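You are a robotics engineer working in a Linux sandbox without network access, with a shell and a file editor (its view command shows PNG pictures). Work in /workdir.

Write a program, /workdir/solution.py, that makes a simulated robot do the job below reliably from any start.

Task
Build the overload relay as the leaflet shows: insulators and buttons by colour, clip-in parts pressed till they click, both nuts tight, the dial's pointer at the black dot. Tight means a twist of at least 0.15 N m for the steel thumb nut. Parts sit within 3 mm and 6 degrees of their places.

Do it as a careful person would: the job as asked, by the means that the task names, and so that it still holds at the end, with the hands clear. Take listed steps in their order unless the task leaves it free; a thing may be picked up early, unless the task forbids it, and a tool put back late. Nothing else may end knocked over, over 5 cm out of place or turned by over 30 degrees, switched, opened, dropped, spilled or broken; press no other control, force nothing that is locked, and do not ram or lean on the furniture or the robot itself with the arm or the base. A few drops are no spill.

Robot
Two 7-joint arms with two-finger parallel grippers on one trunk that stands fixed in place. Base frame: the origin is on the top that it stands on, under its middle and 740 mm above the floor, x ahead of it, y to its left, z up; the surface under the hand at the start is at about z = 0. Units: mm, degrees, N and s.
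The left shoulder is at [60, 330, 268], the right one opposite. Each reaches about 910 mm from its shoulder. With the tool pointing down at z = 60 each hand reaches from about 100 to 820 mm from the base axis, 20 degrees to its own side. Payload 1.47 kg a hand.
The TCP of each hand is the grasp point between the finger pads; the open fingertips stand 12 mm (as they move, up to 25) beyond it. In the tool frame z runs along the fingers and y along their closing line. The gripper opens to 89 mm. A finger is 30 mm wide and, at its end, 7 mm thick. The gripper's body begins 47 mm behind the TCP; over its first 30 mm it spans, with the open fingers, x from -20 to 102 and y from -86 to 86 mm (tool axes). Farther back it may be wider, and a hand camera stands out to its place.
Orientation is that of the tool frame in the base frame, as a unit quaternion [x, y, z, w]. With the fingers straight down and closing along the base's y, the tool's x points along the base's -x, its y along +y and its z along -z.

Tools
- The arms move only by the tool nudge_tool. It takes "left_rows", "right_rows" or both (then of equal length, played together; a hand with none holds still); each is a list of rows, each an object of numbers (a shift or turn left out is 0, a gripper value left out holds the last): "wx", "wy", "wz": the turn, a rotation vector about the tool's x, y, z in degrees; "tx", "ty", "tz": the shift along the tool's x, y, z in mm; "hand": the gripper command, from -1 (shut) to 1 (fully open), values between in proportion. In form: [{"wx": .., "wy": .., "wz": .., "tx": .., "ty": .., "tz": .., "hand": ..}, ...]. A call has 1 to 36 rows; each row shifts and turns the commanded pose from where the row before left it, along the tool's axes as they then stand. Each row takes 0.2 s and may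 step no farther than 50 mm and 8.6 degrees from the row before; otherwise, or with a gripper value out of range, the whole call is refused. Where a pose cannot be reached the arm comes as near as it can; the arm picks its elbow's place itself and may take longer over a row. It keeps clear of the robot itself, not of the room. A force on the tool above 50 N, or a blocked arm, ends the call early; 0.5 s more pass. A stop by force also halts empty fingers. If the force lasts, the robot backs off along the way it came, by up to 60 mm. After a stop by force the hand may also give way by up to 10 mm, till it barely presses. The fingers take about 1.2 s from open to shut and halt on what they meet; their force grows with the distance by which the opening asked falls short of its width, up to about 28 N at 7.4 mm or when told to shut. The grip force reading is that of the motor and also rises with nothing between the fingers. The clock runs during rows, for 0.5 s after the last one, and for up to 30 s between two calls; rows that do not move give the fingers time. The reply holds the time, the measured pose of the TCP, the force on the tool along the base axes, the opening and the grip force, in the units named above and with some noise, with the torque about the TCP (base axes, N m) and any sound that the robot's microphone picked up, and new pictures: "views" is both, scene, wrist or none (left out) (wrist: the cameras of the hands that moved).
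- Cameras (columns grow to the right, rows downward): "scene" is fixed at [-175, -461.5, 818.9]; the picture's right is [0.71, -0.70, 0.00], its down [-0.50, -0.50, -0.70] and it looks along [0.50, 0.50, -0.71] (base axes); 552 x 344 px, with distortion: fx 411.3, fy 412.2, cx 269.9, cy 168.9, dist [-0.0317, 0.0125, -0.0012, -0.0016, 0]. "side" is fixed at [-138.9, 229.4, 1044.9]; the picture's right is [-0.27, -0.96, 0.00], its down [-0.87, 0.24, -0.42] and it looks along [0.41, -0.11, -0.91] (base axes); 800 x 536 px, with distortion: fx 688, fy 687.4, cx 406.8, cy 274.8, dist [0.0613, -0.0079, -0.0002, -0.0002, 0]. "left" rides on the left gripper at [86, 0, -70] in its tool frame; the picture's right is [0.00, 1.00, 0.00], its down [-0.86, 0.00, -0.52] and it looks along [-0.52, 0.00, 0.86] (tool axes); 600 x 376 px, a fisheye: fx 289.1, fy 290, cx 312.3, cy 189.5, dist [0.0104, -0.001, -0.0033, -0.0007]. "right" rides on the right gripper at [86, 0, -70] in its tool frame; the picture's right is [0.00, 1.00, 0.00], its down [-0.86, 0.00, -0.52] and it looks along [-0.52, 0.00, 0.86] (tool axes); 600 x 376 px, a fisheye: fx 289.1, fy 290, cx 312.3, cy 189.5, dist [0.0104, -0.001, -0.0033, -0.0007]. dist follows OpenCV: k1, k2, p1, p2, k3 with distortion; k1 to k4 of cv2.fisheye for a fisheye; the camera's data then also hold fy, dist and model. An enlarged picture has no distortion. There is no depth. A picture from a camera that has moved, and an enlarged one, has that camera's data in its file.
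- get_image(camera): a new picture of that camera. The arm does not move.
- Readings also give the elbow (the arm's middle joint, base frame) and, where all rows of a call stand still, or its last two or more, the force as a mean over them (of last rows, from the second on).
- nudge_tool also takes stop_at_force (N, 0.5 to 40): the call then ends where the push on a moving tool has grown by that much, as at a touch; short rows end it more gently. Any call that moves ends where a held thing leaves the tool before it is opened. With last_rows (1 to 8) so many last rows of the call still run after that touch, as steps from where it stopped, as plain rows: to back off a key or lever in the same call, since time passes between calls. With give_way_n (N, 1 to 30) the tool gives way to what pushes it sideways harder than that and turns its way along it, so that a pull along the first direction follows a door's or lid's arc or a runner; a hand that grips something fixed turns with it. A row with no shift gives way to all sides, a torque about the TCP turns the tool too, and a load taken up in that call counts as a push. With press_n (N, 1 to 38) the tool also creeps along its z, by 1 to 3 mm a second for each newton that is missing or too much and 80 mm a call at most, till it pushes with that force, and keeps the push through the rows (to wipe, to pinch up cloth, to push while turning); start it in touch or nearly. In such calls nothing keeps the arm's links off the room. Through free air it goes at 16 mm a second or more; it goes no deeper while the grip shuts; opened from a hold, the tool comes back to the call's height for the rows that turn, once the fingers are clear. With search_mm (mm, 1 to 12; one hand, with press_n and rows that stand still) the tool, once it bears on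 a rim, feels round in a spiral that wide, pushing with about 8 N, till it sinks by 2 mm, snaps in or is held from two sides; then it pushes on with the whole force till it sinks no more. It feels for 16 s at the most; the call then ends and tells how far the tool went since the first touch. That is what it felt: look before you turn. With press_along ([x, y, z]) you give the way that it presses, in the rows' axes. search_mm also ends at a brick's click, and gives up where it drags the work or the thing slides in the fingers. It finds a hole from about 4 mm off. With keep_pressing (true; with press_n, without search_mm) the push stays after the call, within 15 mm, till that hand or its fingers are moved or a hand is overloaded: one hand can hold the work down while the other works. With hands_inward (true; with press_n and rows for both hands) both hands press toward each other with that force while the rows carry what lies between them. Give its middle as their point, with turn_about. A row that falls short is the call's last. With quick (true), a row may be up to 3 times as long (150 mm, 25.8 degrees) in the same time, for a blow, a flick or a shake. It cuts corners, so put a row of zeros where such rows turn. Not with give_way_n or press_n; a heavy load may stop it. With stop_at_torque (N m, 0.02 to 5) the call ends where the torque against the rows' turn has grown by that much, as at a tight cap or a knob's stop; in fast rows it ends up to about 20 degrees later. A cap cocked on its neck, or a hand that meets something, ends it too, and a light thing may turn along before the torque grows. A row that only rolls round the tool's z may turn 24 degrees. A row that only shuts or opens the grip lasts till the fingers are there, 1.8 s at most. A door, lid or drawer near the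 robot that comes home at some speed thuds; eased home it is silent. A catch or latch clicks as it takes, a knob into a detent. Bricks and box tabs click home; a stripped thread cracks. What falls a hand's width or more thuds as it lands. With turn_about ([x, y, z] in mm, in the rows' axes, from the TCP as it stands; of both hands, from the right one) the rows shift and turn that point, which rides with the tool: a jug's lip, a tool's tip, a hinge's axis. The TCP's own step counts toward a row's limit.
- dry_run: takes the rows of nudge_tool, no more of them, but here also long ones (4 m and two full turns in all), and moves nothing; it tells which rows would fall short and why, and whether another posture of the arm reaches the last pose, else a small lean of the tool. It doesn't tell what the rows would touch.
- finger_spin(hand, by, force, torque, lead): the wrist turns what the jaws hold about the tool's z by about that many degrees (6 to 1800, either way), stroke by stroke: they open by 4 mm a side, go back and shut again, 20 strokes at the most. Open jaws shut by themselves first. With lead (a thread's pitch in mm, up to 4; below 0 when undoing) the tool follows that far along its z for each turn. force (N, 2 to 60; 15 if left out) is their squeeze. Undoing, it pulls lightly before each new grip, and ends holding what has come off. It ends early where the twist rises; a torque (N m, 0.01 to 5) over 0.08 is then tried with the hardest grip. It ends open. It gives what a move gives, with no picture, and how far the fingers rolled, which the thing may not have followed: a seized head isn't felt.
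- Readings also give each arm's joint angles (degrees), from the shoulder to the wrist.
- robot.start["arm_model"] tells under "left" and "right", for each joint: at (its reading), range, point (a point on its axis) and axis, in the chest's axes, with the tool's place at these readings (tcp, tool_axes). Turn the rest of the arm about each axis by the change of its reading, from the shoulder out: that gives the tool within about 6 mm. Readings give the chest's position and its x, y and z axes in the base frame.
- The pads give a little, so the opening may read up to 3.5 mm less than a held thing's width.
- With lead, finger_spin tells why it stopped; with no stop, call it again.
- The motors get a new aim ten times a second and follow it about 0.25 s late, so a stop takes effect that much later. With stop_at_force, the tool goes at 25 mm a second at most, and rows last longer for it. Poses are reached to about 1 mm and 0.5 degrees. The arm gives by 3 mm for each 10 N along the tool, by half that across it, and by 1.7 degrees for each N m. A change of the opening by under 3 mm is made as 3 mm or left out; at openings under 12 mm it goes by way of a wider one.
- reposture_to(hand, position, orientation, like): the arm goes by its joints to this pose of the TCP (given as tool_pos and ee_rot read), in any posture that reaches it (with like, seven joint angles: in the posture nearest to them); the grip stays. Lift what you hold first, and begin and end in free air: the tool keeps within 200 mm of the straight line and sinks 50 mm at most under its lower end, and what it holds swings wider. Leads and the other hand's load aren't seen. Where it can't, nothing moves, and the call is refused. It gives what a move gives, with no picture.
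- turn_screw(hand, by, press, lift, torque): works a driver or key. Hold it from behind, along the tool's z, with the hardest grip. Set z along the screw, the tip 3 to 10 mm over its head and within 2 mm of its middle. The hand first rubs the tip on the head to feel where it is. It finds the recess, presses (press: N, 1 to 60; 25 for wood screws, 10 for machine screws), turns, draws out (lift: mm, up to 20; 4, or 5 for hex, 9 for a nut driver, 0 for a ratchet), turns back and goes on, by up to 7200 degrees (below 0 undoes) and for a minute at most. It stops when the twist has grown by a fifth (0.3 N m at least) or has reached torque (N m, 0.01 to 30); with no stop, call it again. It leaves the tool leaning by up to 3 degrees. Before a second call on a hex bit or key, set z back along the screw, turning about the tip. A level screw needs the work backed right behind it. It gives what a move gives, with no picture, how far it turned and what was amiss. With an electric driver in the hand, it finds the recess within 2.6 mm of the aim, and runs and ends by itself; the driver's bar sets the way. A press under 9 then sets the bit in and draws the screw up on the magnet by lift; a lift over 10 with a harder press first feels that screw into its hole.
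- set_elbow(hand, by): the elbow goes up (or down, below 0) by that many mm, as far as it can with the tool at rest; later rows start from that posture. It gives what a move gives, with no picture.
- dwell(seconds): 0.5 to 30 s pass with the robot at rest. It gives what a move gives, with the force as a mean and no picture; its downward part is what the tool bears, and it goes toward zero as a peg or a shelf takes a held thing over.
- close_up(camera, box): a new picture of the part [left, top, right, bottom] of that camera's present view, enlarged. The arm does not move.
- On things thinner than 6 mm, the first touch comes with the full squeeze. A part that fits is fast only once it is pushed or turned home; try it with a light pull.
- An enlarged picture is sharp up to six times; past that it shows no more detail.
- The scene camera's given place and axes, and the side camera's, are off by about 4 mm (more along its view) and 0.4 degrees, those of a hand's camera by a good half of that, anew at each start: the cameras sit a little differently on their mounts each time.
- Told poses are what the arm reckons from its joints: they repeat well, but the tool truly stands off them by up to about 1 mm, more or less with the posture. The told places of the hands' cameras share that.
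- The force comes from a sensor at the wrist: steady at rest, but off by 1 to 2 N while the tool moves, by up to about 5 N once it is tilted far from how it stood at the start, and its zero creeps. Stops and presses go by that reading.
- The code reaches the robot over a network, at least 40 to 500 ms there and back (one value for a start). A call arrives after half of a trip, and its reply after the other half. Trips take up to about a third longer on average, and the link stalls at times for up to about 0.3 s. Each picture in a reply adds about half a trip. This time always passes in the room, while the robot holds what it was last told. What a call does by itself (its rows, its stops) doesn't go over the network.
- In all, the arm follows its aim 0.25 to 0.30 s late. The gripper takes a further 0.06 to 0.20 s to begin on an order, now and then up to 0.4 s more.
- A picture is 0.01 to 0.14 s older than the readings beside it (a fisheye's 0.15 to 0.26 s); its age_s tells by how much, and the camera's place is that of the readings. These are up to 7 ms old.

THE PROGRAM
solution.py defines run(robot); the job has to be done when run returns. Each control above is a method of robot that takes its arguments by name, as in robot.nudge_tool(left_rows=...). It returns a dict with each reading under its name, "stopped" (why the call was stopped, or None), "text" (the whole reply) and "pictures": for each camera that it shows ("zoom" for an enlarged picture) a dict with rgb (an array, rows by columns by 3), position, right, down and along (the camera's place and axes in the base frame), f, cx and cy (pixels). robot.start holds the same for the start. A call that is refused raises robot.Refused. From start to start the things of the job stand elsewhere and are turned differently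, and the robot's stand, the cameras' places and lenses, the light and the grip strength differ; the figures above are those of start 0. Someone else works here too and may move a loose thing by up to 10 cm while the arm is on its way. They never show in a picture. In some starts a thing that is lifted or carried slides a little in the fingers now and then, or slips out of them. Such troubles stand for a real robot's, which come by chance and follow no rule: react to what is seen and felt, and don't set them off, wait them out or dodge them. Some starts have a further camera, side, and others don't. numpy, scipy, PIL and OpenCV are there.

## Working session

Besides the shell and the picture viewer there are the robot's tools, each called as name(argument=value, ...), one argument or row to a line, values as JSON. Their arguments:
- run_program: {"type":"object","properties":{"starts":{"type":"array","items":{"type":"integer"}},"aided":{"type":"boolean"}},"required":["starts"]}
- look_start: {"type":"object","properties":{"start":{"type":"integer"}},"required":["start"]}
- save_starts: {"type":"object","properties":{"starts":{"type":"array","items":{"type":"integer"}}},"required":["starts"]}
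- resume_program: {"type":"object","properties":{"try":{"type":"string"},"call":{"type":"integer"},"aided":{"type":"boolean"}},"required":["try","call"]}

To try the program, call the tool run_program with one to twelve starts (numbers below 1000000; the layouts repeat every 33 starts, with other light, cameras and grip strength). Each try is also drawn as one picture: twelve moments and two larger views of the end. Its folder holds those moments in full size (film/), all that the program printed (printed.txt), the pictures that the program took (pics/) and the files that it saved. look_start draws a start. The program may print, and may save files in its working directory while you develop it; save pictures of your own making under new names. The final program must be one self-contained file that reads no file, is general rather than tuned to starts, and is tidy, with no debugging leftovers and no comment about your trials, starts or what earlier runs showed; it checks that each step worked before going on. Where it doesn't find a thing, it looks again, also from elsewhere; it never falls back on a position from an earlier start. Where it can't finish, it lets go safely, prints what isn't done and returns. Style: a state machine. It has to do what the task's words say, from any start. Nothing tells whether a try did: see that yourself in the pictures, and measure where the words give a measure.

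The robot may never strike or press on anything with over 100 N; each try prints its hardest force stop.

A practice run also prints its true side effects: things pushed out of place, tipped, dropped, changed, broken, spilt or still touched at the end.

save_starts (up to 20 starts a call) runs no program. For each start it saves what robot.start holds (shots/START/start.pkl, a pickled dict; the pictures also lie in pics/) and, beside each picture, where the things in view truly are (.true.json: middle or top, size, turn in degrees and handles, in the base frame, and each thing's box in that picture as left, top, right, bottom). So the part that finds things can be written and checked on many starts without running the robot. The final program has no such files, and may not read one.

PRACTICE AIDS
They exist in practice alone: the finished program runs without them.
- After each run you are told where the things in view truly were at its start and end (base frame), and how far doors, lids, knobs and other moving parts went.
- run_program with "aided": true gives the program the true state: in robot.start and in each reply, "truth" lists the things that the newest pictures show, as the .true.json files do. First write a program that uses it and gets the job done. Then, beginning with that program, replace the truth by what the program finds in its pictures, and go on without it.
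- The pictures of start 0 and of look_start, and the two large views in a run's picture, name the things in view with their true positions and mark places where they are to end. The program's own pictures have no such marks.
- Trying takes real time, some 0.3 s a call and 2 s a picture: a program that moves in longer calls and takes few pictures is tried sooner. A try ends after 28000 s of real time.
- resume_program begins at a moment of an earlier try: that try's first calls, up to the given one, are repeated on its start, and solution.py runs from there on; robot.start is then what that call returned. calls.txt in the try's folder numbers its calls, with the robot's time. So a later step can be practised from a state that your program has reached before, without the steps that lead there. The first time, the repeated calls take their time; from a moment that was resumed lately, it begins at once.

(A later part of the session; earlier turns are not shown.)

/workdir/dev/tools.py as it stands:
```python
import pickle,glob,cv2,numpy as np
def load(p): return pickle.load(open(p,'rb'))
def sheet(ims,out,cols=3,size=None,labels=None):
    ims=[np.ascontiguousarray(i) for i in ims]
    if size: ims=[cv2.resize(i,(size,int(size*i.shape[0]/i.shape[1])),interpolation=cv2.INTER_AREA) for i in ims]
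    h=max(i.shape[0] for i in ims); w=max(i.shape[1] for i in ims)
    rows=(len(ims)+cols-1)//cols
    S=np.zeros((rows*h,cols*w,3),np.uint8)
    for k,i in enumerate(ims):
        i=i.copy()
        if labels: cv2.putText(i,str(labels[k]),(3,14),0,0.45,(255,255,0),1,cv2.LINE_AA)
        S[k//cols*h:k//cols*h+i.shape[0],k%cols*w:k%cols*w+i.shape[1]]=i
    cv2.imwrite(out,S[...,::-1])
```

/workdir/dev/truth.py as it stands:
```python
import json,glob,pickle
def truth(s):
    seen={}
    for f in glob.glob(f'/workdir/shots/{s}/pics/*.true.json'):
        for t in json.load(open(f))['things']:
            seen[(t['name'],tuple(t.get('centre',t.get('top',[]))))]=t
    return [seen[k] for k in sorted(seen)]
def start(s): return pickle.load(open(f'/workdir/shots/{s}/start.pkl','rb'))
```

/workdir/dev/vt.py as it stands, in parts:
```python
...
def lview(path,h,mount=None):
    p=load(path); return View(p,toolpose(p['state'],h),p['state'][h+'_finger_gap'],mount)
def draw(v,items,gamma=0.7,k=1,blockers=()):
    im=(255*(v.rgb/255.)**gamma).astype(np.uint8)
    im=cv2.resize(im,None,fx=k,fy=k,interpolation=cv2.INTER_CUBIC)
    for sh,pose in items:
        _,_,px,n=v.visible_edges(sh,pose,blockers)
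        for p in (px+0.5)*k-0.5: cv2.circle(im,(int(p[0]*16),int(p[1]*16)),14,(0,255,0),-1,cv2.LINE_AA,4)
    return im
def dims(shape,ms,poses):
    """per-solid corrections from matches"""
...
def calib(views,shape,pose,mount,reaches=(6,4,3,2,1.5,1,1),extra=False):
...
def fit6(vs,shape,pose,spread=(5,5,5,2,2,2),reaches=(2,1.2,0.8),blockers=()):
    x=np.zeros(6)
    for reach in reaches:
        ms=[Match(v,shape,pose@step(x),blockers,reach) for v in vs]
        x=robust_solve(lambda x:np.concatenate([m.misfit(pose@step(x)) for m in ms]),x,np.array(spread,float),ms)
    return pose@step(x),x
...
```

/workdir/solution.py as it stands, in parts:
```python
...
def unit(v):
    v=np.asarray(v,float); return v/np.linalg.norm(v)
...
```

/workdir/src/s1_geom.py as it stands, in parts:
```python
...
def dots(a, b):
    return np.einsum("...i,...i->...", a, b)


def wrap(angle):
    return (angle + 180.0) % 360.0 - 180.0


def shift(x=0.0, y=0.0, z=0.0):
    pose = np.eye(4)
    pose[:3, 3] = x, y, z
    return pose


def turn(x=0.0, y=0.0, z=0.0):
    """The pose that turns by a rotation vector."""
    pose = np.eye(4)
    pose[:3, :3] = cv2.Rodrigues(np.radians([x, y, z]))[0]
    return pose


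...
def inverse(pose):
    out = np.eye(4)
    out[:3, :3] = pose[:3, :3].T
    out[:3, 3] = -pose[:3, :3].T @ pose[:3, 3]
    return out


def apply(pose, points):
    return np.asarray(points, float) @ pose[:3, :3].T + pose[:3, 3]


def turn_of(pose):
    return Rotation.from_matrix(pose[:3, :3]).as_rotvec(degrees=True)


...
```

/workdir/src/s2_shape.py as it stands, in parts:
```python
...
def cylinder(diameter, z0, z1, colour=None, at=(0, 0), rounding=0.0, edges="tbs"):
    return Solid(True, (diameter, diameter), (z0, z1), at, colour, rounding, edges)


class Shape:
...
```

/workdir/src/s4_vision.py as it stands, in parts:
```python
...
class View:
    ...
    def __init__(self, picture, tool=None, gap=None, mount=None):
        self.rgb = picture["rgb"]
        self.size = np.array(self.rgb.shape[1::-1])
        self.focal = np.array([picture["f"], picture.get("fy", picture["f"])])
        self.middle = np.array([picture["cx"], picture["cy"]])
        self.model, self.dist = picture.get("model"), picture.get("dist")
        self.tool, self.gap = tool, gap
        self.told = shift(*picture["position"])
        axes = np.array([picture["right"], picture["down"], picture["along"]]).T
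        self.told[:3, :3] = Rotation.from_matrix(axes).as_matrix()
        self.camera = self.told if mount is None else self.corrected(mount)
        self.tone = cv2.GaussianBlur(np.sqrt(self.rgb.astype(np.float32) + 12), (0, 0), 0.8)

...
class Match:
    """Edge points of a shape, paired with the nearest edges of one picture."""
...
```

View /tmp/a.png

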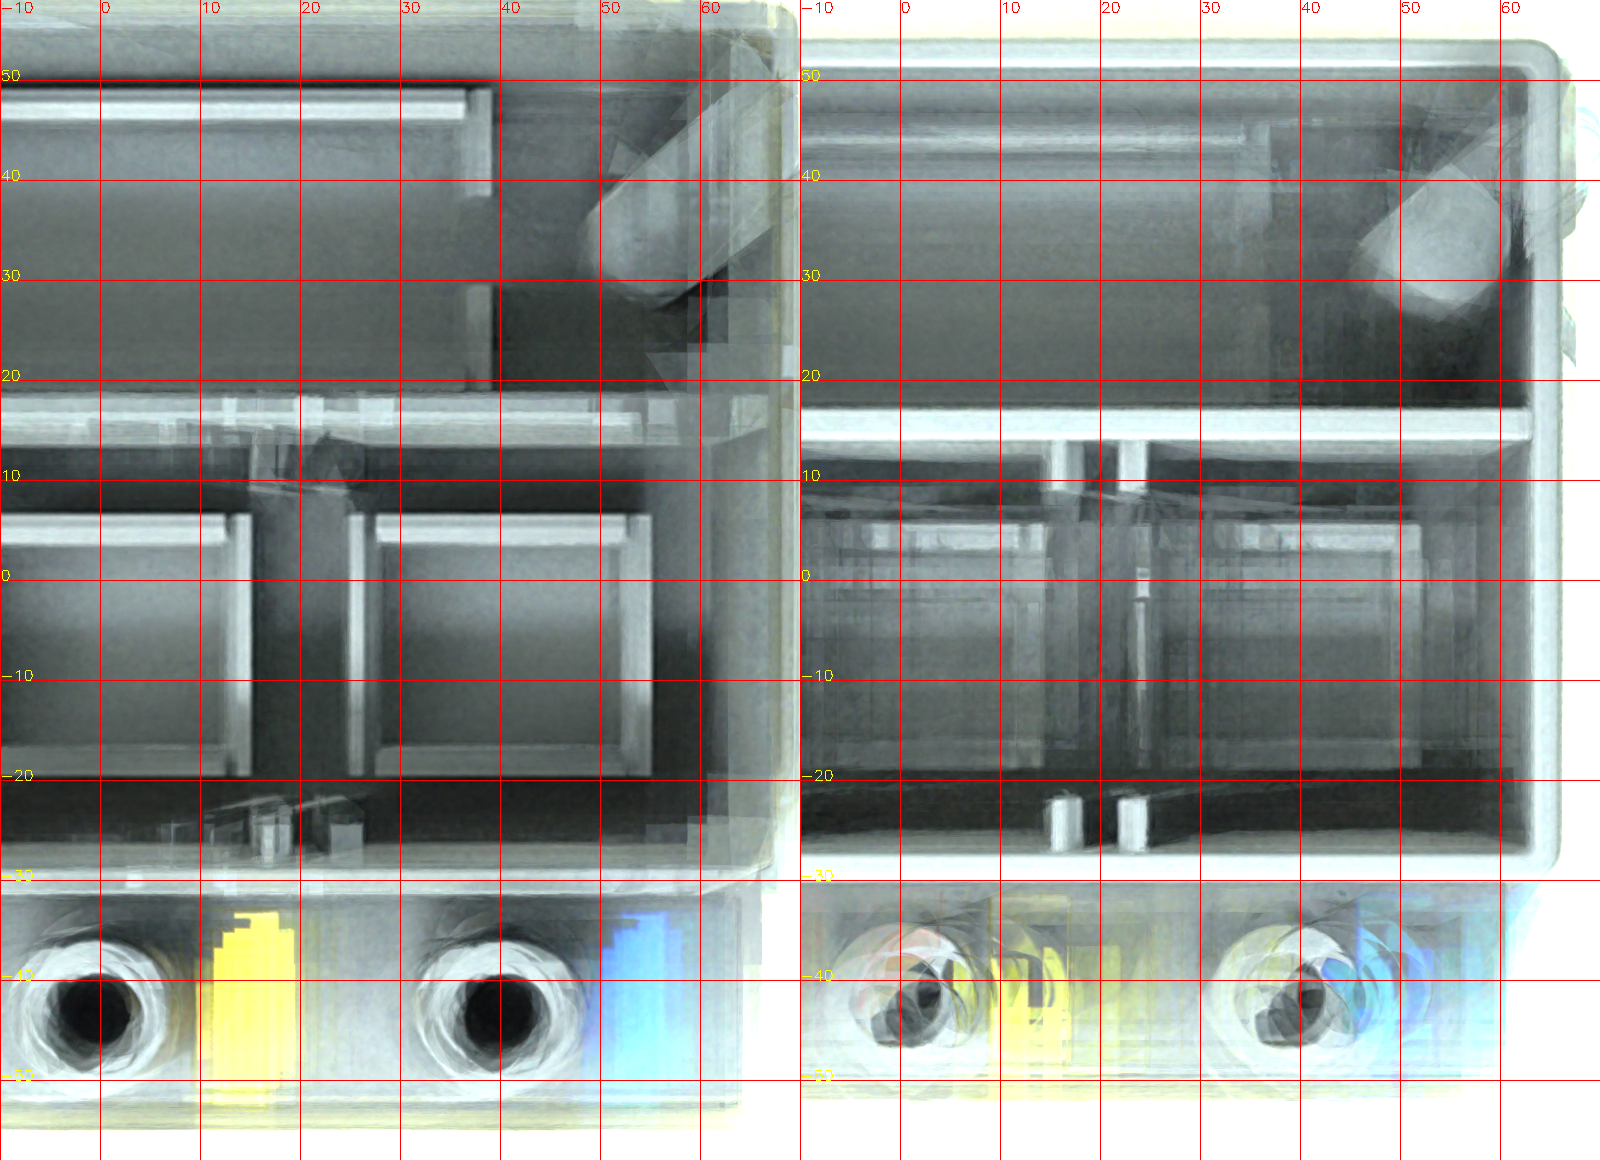

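```bash
cd /workdir/dev; sed -i 's/self.middle = np.array(\[picture\["cx"\], picture\["cy"\]\])/self.middle = np.array([picture["cx"], picture["cy"]]) - 0.5/' ../src/s4_vision.py
cat > ../src/s3_models.py <<'E'
SIDES = (-1, 1)
POLES = (-40.0, 0.0, 40.0)


def plate(width, depth, height):
    screws = [cylinder(7.5, height + 0.2, height + 0.2, "grey", (i * (width / 2 - 7), j * (depth / 2 - 7)))
              for i in SIDES for j in SIDES]
    return [box(width, depth, 0, height, "cream", rounding=1.0)] + screws


FIXTURE = Shape(
    plate(184, 156, 10)
    + [box(145, 121, 10, 15, "cream", edges="")]
    + [box(132, 108, 10, 15.2, "black", edges=""), box(132, 84, 10, 36, "black", (0, 12), 0.8, "t")]
    + [cylinder(16, 15, 27.2, "black", (u, -43), 0.8, "ts") for u in POLES]
    + [cylinder(10.8, 27.3, 27.3, "black", (u, -43)) for u in POLES]
    + [box(8, 18, 15.4, 15.4, c, (u + 14, -43)) for u, c in zip(POLES, ("red", "yellow", "blue"))]
    + [cylinder(11, 15, 62, "black", (55 * i, 34), 0.5, "ts") for i in SIDES]
    + [cylinder(6, 62, 74.7, "grey", (55 * i, 34), 1.0, "ts") for i in SIDES], 3.0)
PIN_STAND = Shape(plate(132, 74, 8) + [cylinder(16, 8, 20, "cream", (u, 20), 0.5, "ts") for u in (-44, 0, 44)]
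                  + [cylinder(7.5, 8, 18, "cream", (u, -20), 0.5, "ts") for u in (-44, 0, 44)], 3.0)
BARRIER_STAND = Shape(plate(88, 62, 8) + [box(10, 30, 8, 16, "cream", (u, 0), edges="") for u in (-22, 22)], 3.0)
BARRIER = Shape([box(3, 40, 0, 34, "rust", rounding=0.6)], 1.5)
HEATER = Shape([box(24, 20, 0, 10, "white", rounding=1.0), box(6.0, 14, 10, 35, "copper", rounding=0.5, edges="t"),
                box(1.6, 10, 35, 44, "steel", edges="s")]
               + [box(6.8, 14.8, z - 0.75, z + 0.75, "copper", rounding=0.3) for z in 12.6 + 3.25 * np.arange(7)]
               + [cylinder(5, 10.2, 10.2, "brass", (8 * i, 0)) for i in SIDES], 1.2)
TRIP_BAR = Shape([box(104, 20, 0, 8, "white")] + [box(3.6, 13, 8, 8, "black", (u, 0)) for u in POLES])
PIN = Shape([cylinder(8, 0, 12, "copper", rounding=1.0, edges=""), cylinder(13, 12, 20, "copper", rounding=0.5),
             cylinder(8, 20, 54, "copper", rounding=1.5, edges="ts")], 1.0)
COVER = Shape([box(132, 84, 0, 29, "grey", edges="tb"), box(78, 26, 29, 39, "grey", (2.5, -15), 1.0, "ts"),
               box(72, 20, 39, 39, "white", (2.5, -15))]
              + [cylinder(7.4, 29, 29, "black", (u, 22)) for u in (-55, 55)]
              + [cylinder(9, 29, 29, "black", (u, 22)) for u in (-26, -3, 24)] + [cylinder(4.4, 29, 29, "black", (24, 37.5))])
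NUT = Shape([cylinder(21.2, 0, 12, "grey"), cylinder(8, 12, 12, "black")], 1.0)
INSULATOR = Shape([cylinder(12.6, 0, 24, "blue", rounding=0.3), cylinder(10.2, 24, 24, "black")], 1.0)
E
cat > t3.py <<'E'
from vt import *
R='../runs/005_start0/'
P=shift(289.4,128.3,0)@turn(z=-89.1)
M={}
for h,n in (('left',12),('right',10)):
    V=[lview(R+f'fix_{h}{i}.pkl',h) for i in range(n)]
    M[h],F=calib(V,FIXTURE,P,np.zeros(6))
ims=[]
def go(name,files,h,shape,pose,blockers=(),show=1,sp=(5,5,5,3,3,5)):
    V=[lview(R+f+'.pkl',h,M[h]) for f in files]
    pose,_=fit6(V,shape,pose,sp,(4,3,2,1.5,1,1,.7),blockers)
    ps=[fit6([v],shape,pose,(.2,.2,.2,.03,.03,.03),(1,.7,.5),blockers)[0] for v in V]
    rel=inverse(F)@pose
    print('==',name,pose[:3,3].round(2),'ctr',apply(pose,shape.centre).round(2),'rel',rel[:3,3].round(2),turn_of(rel).round(2))
    dims(shape,[Match(v,shape,p,blockers,.8) for v,p in zip(V,ps)],ps)
    ims.append(draw(V[show],[(shape,ps[show])],blockers=blockers))
    return pose
c=lambda sh,x,y,z,yaw,tilt=0: shift(x,y,z)@turn(z=yaw)@turn(x=tilt)@shift(*-sh.centre)
go('heater',[f'heatA_left{i}' for i in range(8)],'left',HEATER,c(HEATER,290,274,9,59,95),show=2)
s=go('bstand',[f'barr_left{i}' for i in range(6)],'left',BARRIER_STAND,shift(367,420,0)@turn(z=-89))
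go('barrier',[f'barr_left{i}' for i in range(6)],'left',BARRIER,shift(367,442,8)@turn(z=-89),[(BARRIER_STAND,s)],2)
go('bar',[f'bar_left{i}' for i in range(5)],'left',TRIP_BAR,shift(319,539,0)@turn(z=6),show=2)
s=go('pstand',[f'pins_right{i}' for i in range(6)],'right',PIN_STAND,shift(235,-67.5,0)@turn(z=-89))
go('pin',[f'pin_right{i}' for i in range(4)],'right',PIN,shift(255,-67,8)@turn(z=-89),[(PIN_STAND,s)],0,sp=(5,5,5,1,1,.01))
go('cover',[f'cover_right{i}' for i in (0,1,2,5)],'right',COVER,shift(404,-129,0)@turn(z=154),show=3)
go('nut',[f'nut_right{i}' for i in (0,1,2)],'right',NUT,shift(211,-320,0),sp=(5,5,5,.1,.1,.01))
sheet(ims,'/tmp/a.png',4,480)
E
python3 t3.py
```

```text
calib [-1.96 -0.58  4.86  0.1  -0.04  0.03 -0.01  0.05 -0.44 -0.02 -0.02  0.01] med 0.26
calib [-1.72 -1.3  -0.27  0.02  0.23  0.01 -0.32 -0.18 -0.34  0.   -0.04  0.12] med 0.35
== heater [271.53 285.09  10.5 ] ctr [290.3  273.75   8.73] rel [-156.75  -14.9    10.96] [ 32.98 113.93 105.1 ]
0 box white size [24.12 19.91] z [-0.17  9.89] at [ 0.   -0.35] n 540 good 0.59
1 box copper size [ 5.95 14.96] z [10.14 34.95] at [-0.17 -0.87] n 81 good 0.57
2 box steel size [ 1.72 11.05] z [35. 44.] at [-0.01 -0.25] n 184 good 0.56
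3 box copper size [ 6.74 15.96] z [11.92 13.53] at [ 0.01 -0.57] n 209 good 0.56
4 box copper size [ 6.77 16.12] z [15.09 16.75] at [-0.01 -0.6 ] n 197 good 0.56
5 box copper size [ 6.79 15.36] z [18.27 19.97] at [-0.01 -0.21] n 186 good 0.51
6 box copper size [ 6.8  16.18] z [21.59 23.19] at [-0.03 -0.58] n 193 good 0.52
7 box copper size [ 6.77 15.6 ] z [24.81 26.39] at [-0.01 -0.3 ] n 199 good 0.51
8 box copper size [ 6.73 15.73] z [28.04 29.62] at [-0.01 -0.32] n 204 good 0.58
9 box copper size [ 6.69 15.77] z [31.26 32.84] at [-0.02 -0.3 ] n 209 good 0.56
10 cyl brass size [4.74] z [10.2  10.18] at [-8.02 -0.21] n 39 good 0.87
11 cyl brass size [4.73] z [10.2  10.19] at [ 8.02 -0.22] n 35 good 0.89
== bstand [364.61 419.97   4.86] ctr [364.6  419.95  12.86] rel [-289.96   80.58    5.41] [ 0.07  0.21 -0.03]
0 box cream size [88.45 62.17] z [0.13 7.75] at [-0.1   0.05] n 600 good 0.32
1 cyl grey size [7.83] z [8.2  8.32] at [-37.07 -23.99] n 60 good 0.19
2 cyl grey size [7.15] z [8.2  7.51] at [-37.57  24.58] n 60 good 0.12
3 cyl grey size [8.55] z [8.2  7.75] at [ 36.41 -23.72] n 60 good 0.15
4 cyl grey size [7.75] z [8.2  8.68] at [37.24 23.46] n 60 good 0.07
== barrier [366.55 441.53   7.49] ctr [366.55 441.56  24.49] rel [-311.48   82.91    8.05] [-0.01 -0.06 -0.13]
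0 box rust size [ 2.97 39.96] z [ 0.14 34.01] at [-0.01 -0.  ] n 320 good 0.99
== bar [319.53 539.31  -0.62] ctr [319.54 539.24   3.38] rel [-410.08   37.63    0.02] [ 0.68  0.83 95.47]
0 box white size [103.97  20.01] z [0.13 7.99] at [-0.  0.] n 768 good 0.92
1 box black size [ 4.05 13.3 ] z [8.   7.95] at [-40.09   0.01] n 80 good 0.96
2 box black size [ 3.92 13.2 ] z [8.   7.94] at [-0.02 -0.02] n 80 good 0.95
3 box black size [ 4.01 13.28] z [8.   7.95] at [40.06  0.02] n 80 good 0.99
== pstand [234.68 -67.94   6.09] ctr [234.79 -68.16  16.09] rel [195.56 -58.04   6.29] [-0.64  1.32 -0.08]
0 box cream size [132.4   74.05] z [0.22 7.42] at [-0.03 -0.02] n 762 good 0.65
1 cyl grey size [7.31] z [8.2  8.14] at [-59.37 -30.17] n 60 good 0.32
2 cyl grey size [7.33] z [8.2  8.73] at [-59.48  29.74] n 55 good 0.38
3 cyl grey size [7.07] z [8.2  7.04] at [ 59.37 -30.09] n 60 good 0.35
4 cyl grey size [7.32] z [8.2  7.78] at [59.43 30.53] n 59 good 0.38
5 cyl cream size [15.33] z [ 8.01 19.8 ] at [-44.18  20.59] n 74 good 0.21
6 cyl cream size [15.09] z [ 8.02 21.2 ] at [ 0.19 19.75] n 78 good 0.35
7 cyl cream size [14.98] z [ 8.02 21.61] at [43.91 19.87] n 73 good 0.23
8 cyl cream size [7.06] z [ 7.99 16.73] at [-44.75 -20.32] n 56 good 0.18
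9 cyl cream size [6.33] z [ 7.99 17.87] at [ -0.37 -19.81] n 56 good 0.20
10 cyl cream size [6.97] z [ 8.   17.92] at [ 43.69 -20.04] n 56 good 0.15
== pin [254.78 -66.98   7.8 ] ctr [254.51 -66.99  34.8 ] rel [194.95 -37.92   8.  ] [ 0.56  0.06 -0.02]
1 cyl copper size [12.95] z [12.23 20.43] at [ 0.04 -0.18] n 59 good 0.73
2 cyl copper size [7.94] z [19.96 53.61] at [-0.01  0.04] n 277 good 0.73
== cover [ 403.5  -128.64   -0.33] ctr [ 403.48 -128.62   19.17] rel [259.25 109.68  -0.19] [   0.05    0.05 -116.62]
0 box grey size [132.06  84.02] z [ 0.11 28.9 ] at [-0.01  0.  ] n 1043 good 0.94
1 box grey size [77.29 25.09] z [29.1  39.61] at [  2.44 -15.3 ] n 260 good 0.48
2 box white size [71.26 20.03] z [39.   39.18] at [  3.02 -15.02] n 368 good 0.87
3 cyl black size [7.2] z [29.   28.87] at [-55.06  21.97] n 44 good 0.93
4 cyl black size [7.23] z [29.   28.99] at [55.02 22.  ] n 44 good 0.98
5 cyl black size [8.95] z [29.   28.96] at [-26.02  22.  ] n 56 good 0.88
6 cyl black size [8.94] z [29.   28.95] at [-3.01 21.97] n 56 good 0.98
7 cyl black size [8.98] z [29. 29.] at [24. 22.] n 56 good 0.89
8 cyl black size [4.37] z [29.   29.15] at [23.96 37.52] n 40 good 1.00
== nut [ 211.47 -319.73    0.25] ctr [ 211.47 -319.73    6.25] rel [446.88 -85.73   0.26] [ 0.05  0.05 88.98]
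0 cyl grey size [21.27] z [ 0.63 11.98] at [0. 0.] n 296 good 0.69
1 cyl black size [8.15] z [12.   11.96] at [0.01 0.  ] n 75 good 0.70
```

View /tmp/a.png

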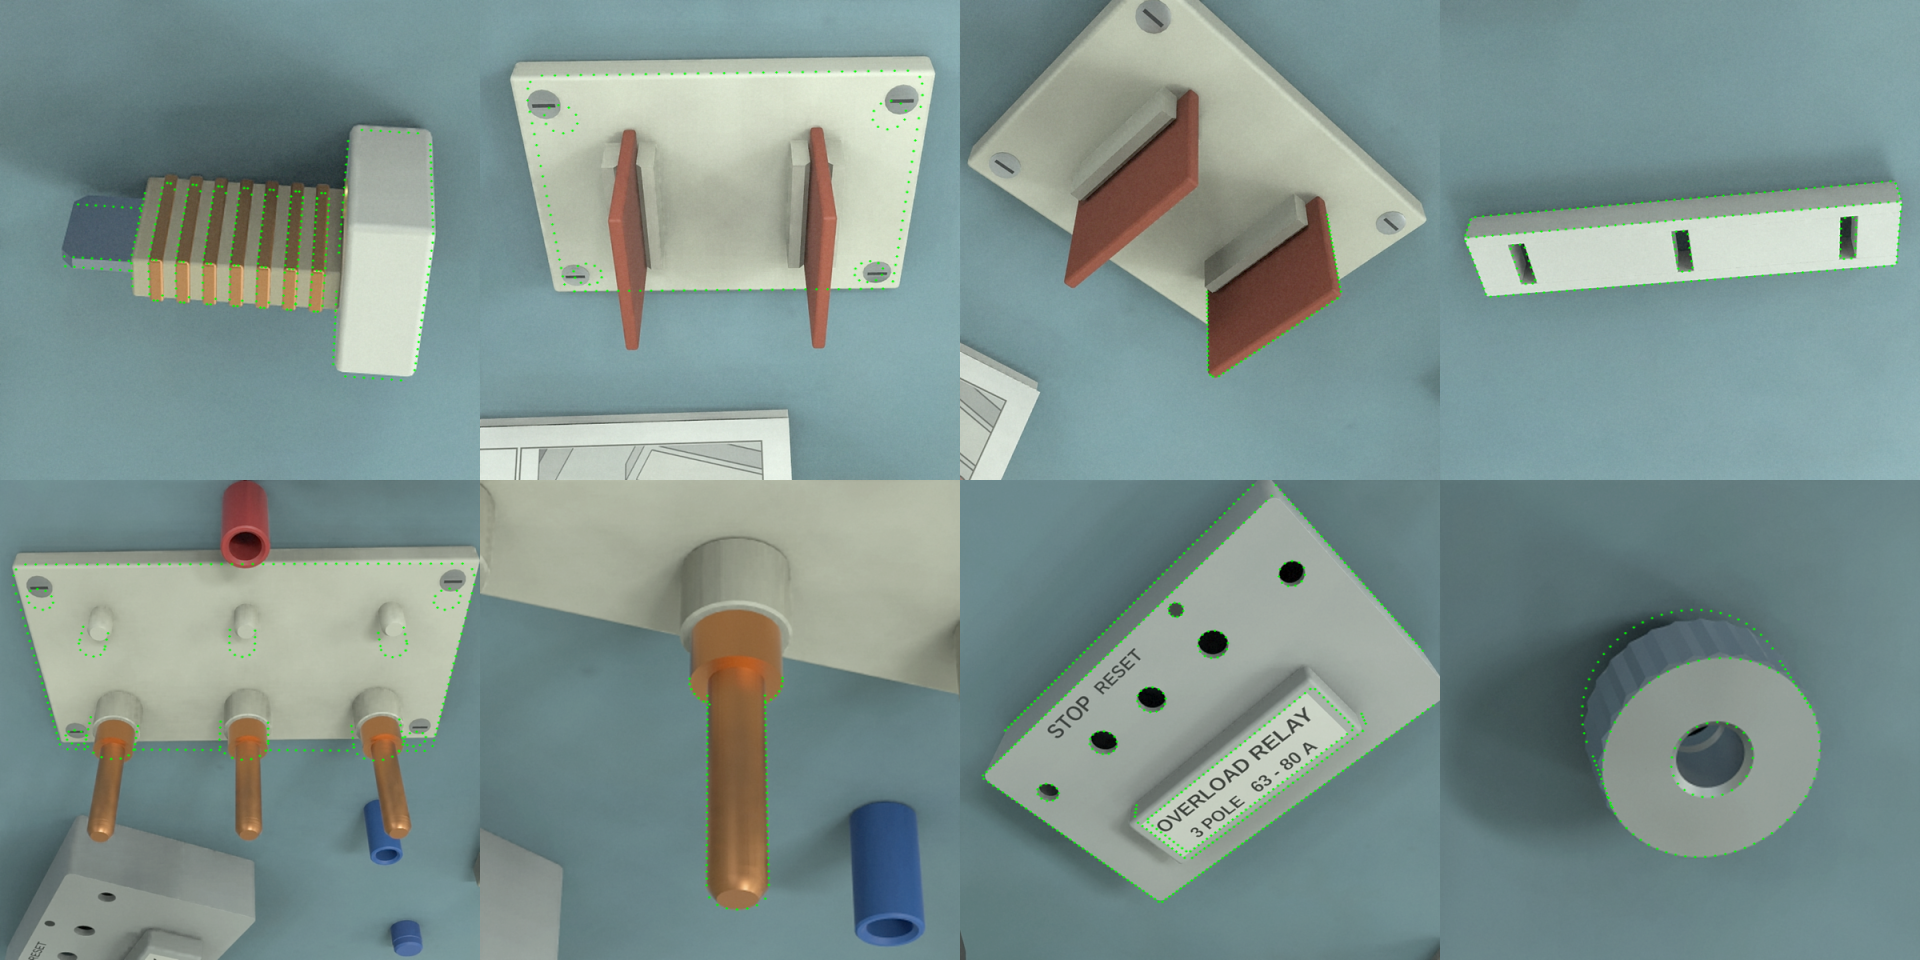

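```bash
cd /workdir/dev
cat > ../src/s6_arm.py <<'E'
# ---------------------------------------------------------------------------------------
# The arms: kinematics and the balls that stand for their links
# ---------------------------------------------------------------------------------------

# Link, then centre and radius; of the right arm from its shoulder, with all joints at zero.
LINK_BALLS = np.array([
    (0, 0, 0, -235, 52), (0, 0, 0, -180, 52), (0, 0, 0, -125, 52), (1, 0, 0, -65, 54), (1, 0, 0, 0, 58),
    (2, 0, -50, 0, 55), (2, 0, -92, 0, 55), (2, 0, -92, 55, 52), (2, 0, -85, 110, 52), (2, 0, -45, 125, 52),
    (2, 0, 0, 135, 54), (2, 0, 0, 190, 50), (3, 15, 0, 240, 50), (3, 52, 0, 293, 54),
    (4, 52, -45, 293, 48), (4, 55, -78, 288, 46), (4, 90, -75, 245, 44), (4, 125, -60, 200, 44),
    (4, 130, 0, 185, 48), (4, 130, 0, 135, 46), (5, 130, 0, 90, 46), (5, 130, 35, 45, 36),
    (5, 130, 62, 0, 32), (5, 130, 55, -50, 40),
    (6, 130, 0, -50, 48), (6, 165, 0, -50, 46), (6, 206, 0, -50, 48), (6, 206, 0, -95, 46),
    (6, 206, 0, -135, 44)], float)


class Arm:
    def __init__(self, hand, start):
        model = start["arm_model"][hand]
        chest = shift(*start["chest position"])
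        chest[:3, :3] = np.array(start["chest axes"]).T
        self.low, self.high = np.array(model["range"], float).T
        self.points = apply(chest, model["point"])
        self.axes = unit(np.array(model["axis"]) @ chest[:3, :3].T)
        tool = shift(*model["tcp"])
        tool[:3, :3] = Rotation.from_matrix(np.array(model["tool_axes"]).T).as_matrix()
        to_zero = self.links(-np.array([model["at"]]))[0]
        self.tool_at_zero = to_zero[7] @ chest @ tool
        self.points = np.array([apply(t, p) for t, p in zip(to_zero, self.points)])
        self.axes = np.array([t[:3, :3] @ a for t, a in zip(to_zero, self.axes)])
        self.shoulder = self.points[0]
        self.ball_link = LINK_BALLS[:, 0].astype(int)
        self.ball_centre = self.shoulder + LINK_BALLS[:, 1:4] * (1, -1 if hand == "left" else 1, 1)

    def links(self, postures):
        """For rows of joint angles: how the base and each of the seven links have moved."""
        angle = np.radians(postures)[..., None, None]
        skew = np.cross(np.eye(3), self.axes[:, None])
        joints = np.tile(np.eye(4), (len(postures), 8, 1, 1))
        joints[:, 1:, :3, :3] += np.sin(angle) * skew + (1 - np.cos(angle)) * (skew @ skew)
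        joints[:, 1:, :3, 3] = self.points - (joints[:, 1:, :3, :3] @ self.points[..., None])[..., 0]
        for k in range(2, 8):
            joints[:, k] = joints[:, k - 1] @ joints[:, k]
        return joints

    def tools(self, postures):
        return self.links(postures)[:, 7] @ self.tool_at_zero

    def balls(self, postures):
        links = self.links(postures)[:, self.ball_link]
        return (links[..., :3, :3] @ self.ball_centre[..., None])[..., 0] + links[..., :3, 3]

    def solve(self, goals, seeds, settle=0.0, rounds=40):
        """Postures for tool poses, and which of them reach; settle draws the elbow upright."""
        postures = np.array(seeds, float)
        for count in range(rounds):
            links = self.links(postures)
            tools = links[:, 7] @ self.tool_at_zero
            offset = (goals[..., :3, 3] - tools[:, :3, 3]) / 300
            twist = Rotation.from_matrix(goals[..., :3, :3] @ tools[:, :3, :3].transpose(0, 2, 1)).as_rotvec()
            error = np.concatenate([offset, twist], 1)
            axes = (links[:, :7, :3, :3] @ self.axes[..., None])[..., 0]
            points = (links[:, :7, :3, :3] @ self.points[..., None])[..., 0] + links[:, :7, :3, 3]
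            slope = np.concatenate([np.cross(axes, tools[:, None, :3, 3] - points) / 300, axes], 2).transpose(0, 2, 1)
            wish = np.zeros_like(postures)
            if settle and count < rounds - 6:
                wish[:, 2] = -settle * postures[:, 2]
                wish += 0.5 * (np.clip(postures, self.low + 20, self.high - 20) - postures)
                wish = np.radians(wish)
            rest = error[..., None] - slope @ wish[..., None]
            gram = slope @ slope.transpose(0, 2, 1) + (1e-4 + 0.02 * dots(error, error))[:, None, None] * np.eye(6)
            change = np.degrees(wish + (slope.transpose(0, 2, 1) @ np.linalg.solve(gram, rest))[..., 0])
            change *= np.minimum(1, 35 / np.maximum(np.abs(change).max(1, keepdims=True), 1e-9))
            postures += change
            if settle:
                postures[:, ::2] = wrap(postures[:, ::2])
                postures[:, 1::2] = np.clip(postures, self.low + 2, self.high - 2)[:, 1::2]
        within = np.all((postures > self.low + 1) & (postures < self.high - 1), 1)
        return postures, within & (np.linalg.norm(error, axis=1) < 2e-3)


E
cat > t4.py <<'E'
from vt import *
from truth import *
def proj(P,X):
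    v=(X-P['position'])@np.array([P['right'],P['down'],P['along']]).T
    f=v[...,:2]/v[...,2:]; r2=(f**2).sum(-1,keepdims=True); d=P['dist']
    return f*(1+d[0]*r2+d[1]*r2*r2)*[P['f'],P['fy']]+[P['cx'],P['cy']],v[...,2]
ims=[]
for s,c in [(2,'side'),(14,'side'),(34,'side'),(4,'side')]:
    st=start(s); P=st['pictures'][c]; im=P['rgb'].copy()
    for h in HANDS:
        a=Arm(h,st); q=np.array([st[h+'_joint angles']])
        if s==2: print((a.points-a.shoulder).round(1),a.axes.round(2),a.tool_at_zero.round(2))
        px,z=proj(P,a.balls(q)[0])
        for p,zz,r in zip(px,z,LINK_BALLS[:,4]): cv2.circle(im,(int(p[0]),int(p[1])),int(r/zz*P['f']),(255,0,0),1)
    ims.append(im)
sheet(ims,'/tmp/a.png',2)
E
python3 t4.py
```

```text
[[   0.     0.     0. ]
 [   0.     0.     0. ]
 [  -0.     0.   293.1]
 [  52.5   -0.   293.1]
 [ -25.     0.   635.6]
 [ -25.     0.   635.6]
 [-101.    -0.   732.5]] [[ 0.  0. -1.]
 [-0.  1.  0.]
 [ 0.  0. -1.]
 [-0.  1.  0.]
 [ 0. -0. -1.]
 [-0.  1. -0.]
 [ 0.  0. -1.]] [[  -1.      0.     -0.    -40.96]
 [  -0.     -1.     -0.    329.83]
 [  -0.     -0.      1.   1150.11]
 [   0.      0.      0.      1.  ]]
[[   0.     0.     0. ]
 [   0.     0.     0. ]
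 [  -0.     0.   293. ]
 [  52.5   -0.   293. ]
 [ -25.    -0.   635.6]
 [ -25.    -0.   635.6]
 [-101.    -0.   732.6]] [[ 0.  0.  1.]
 [-0.  1.  0.]
 [ 0.  0.  1.]
 [-0.  1.  0.]
 [ 0. -0.  1.]
 [-0.  1.  0.]
 [ 0. -0.  1.]] [[  -1.      0.      0.    -40.74]
 [  -0.     -1.     -0.   -330.14]
 [   0.     -0.      1.   1150.16]
 [   0.      0.      0.      1.  ]]Traceback (most recent call last):
  File "/workdir/dev/t4.py", line 14, in <module>
    for p,zz,r in zip(px,z,LINK_BALLS[:,4]): cv2.circle(im,(int(p[0]),int(p[1])),int(r/zz*P['f']),(255,0,0),1)
                                             ~~~~~~~~~~^^^^^^^^^^^^^^^^^^^^^^^^^^^^^^^^^^^^^^^^^^^^^^^^^^^^^^^
cv2.error: OpenCV(4.12.0) /io/opencv/modules/imgproc/src/drawing.cpp:1912: error: (-215:Assertion failed) radius >= 0 && thickness <= MAX_THICKNESS && 0 <= shift && shift <= XY_SHIFT in function 'circle'
```

View /tmp/a.png

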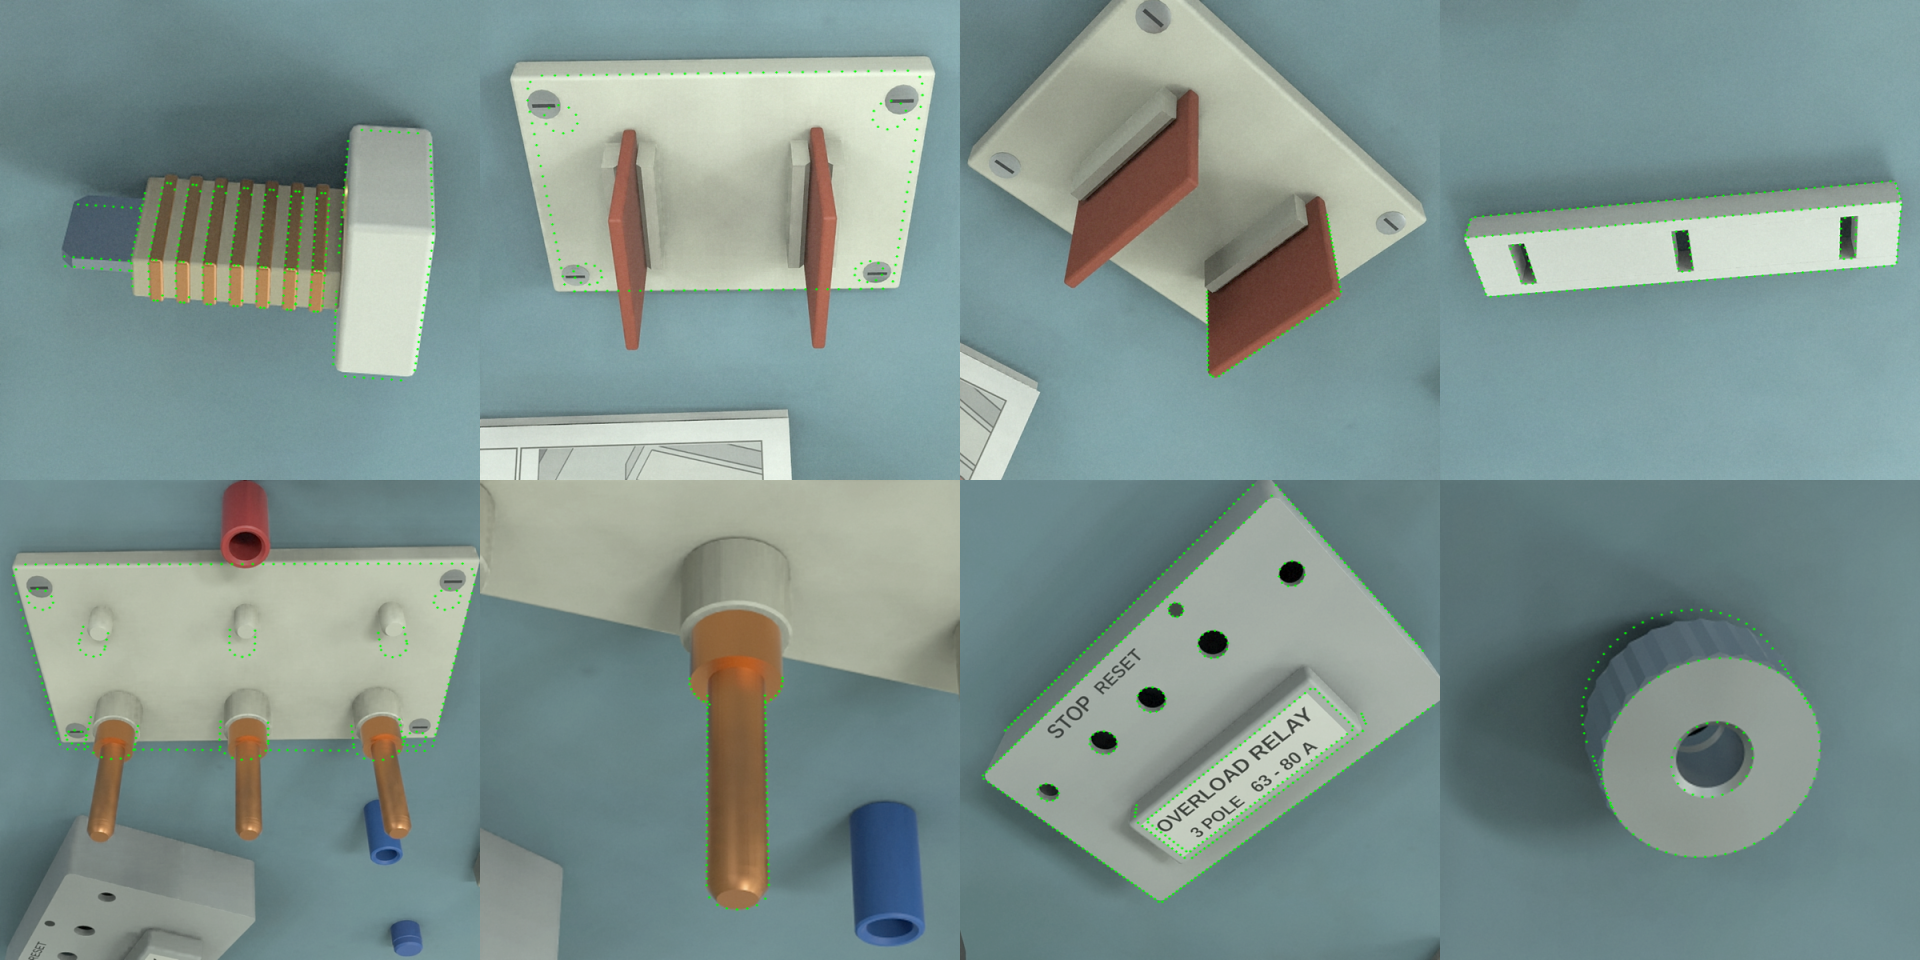

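```bash
cd /workdir/dev; python3 - <<'E'
import re
p='../src/s6_arm.py'; s=open(p).read()
def f(m):
    l,x,y,z,r=map(int,m.groups())
    if l>=4: x,z=105-x,586-z
    return f'({l}, {x}, {y}, {z}, {r})'
s=re.sub(r'\((\d), (-?\d+), (-?\d+), (-?\d+), (\d+)\)',f,s); open(p,'w').write(s)
E
python3 t4.py >/dev/null
```

```text
(no output)
```

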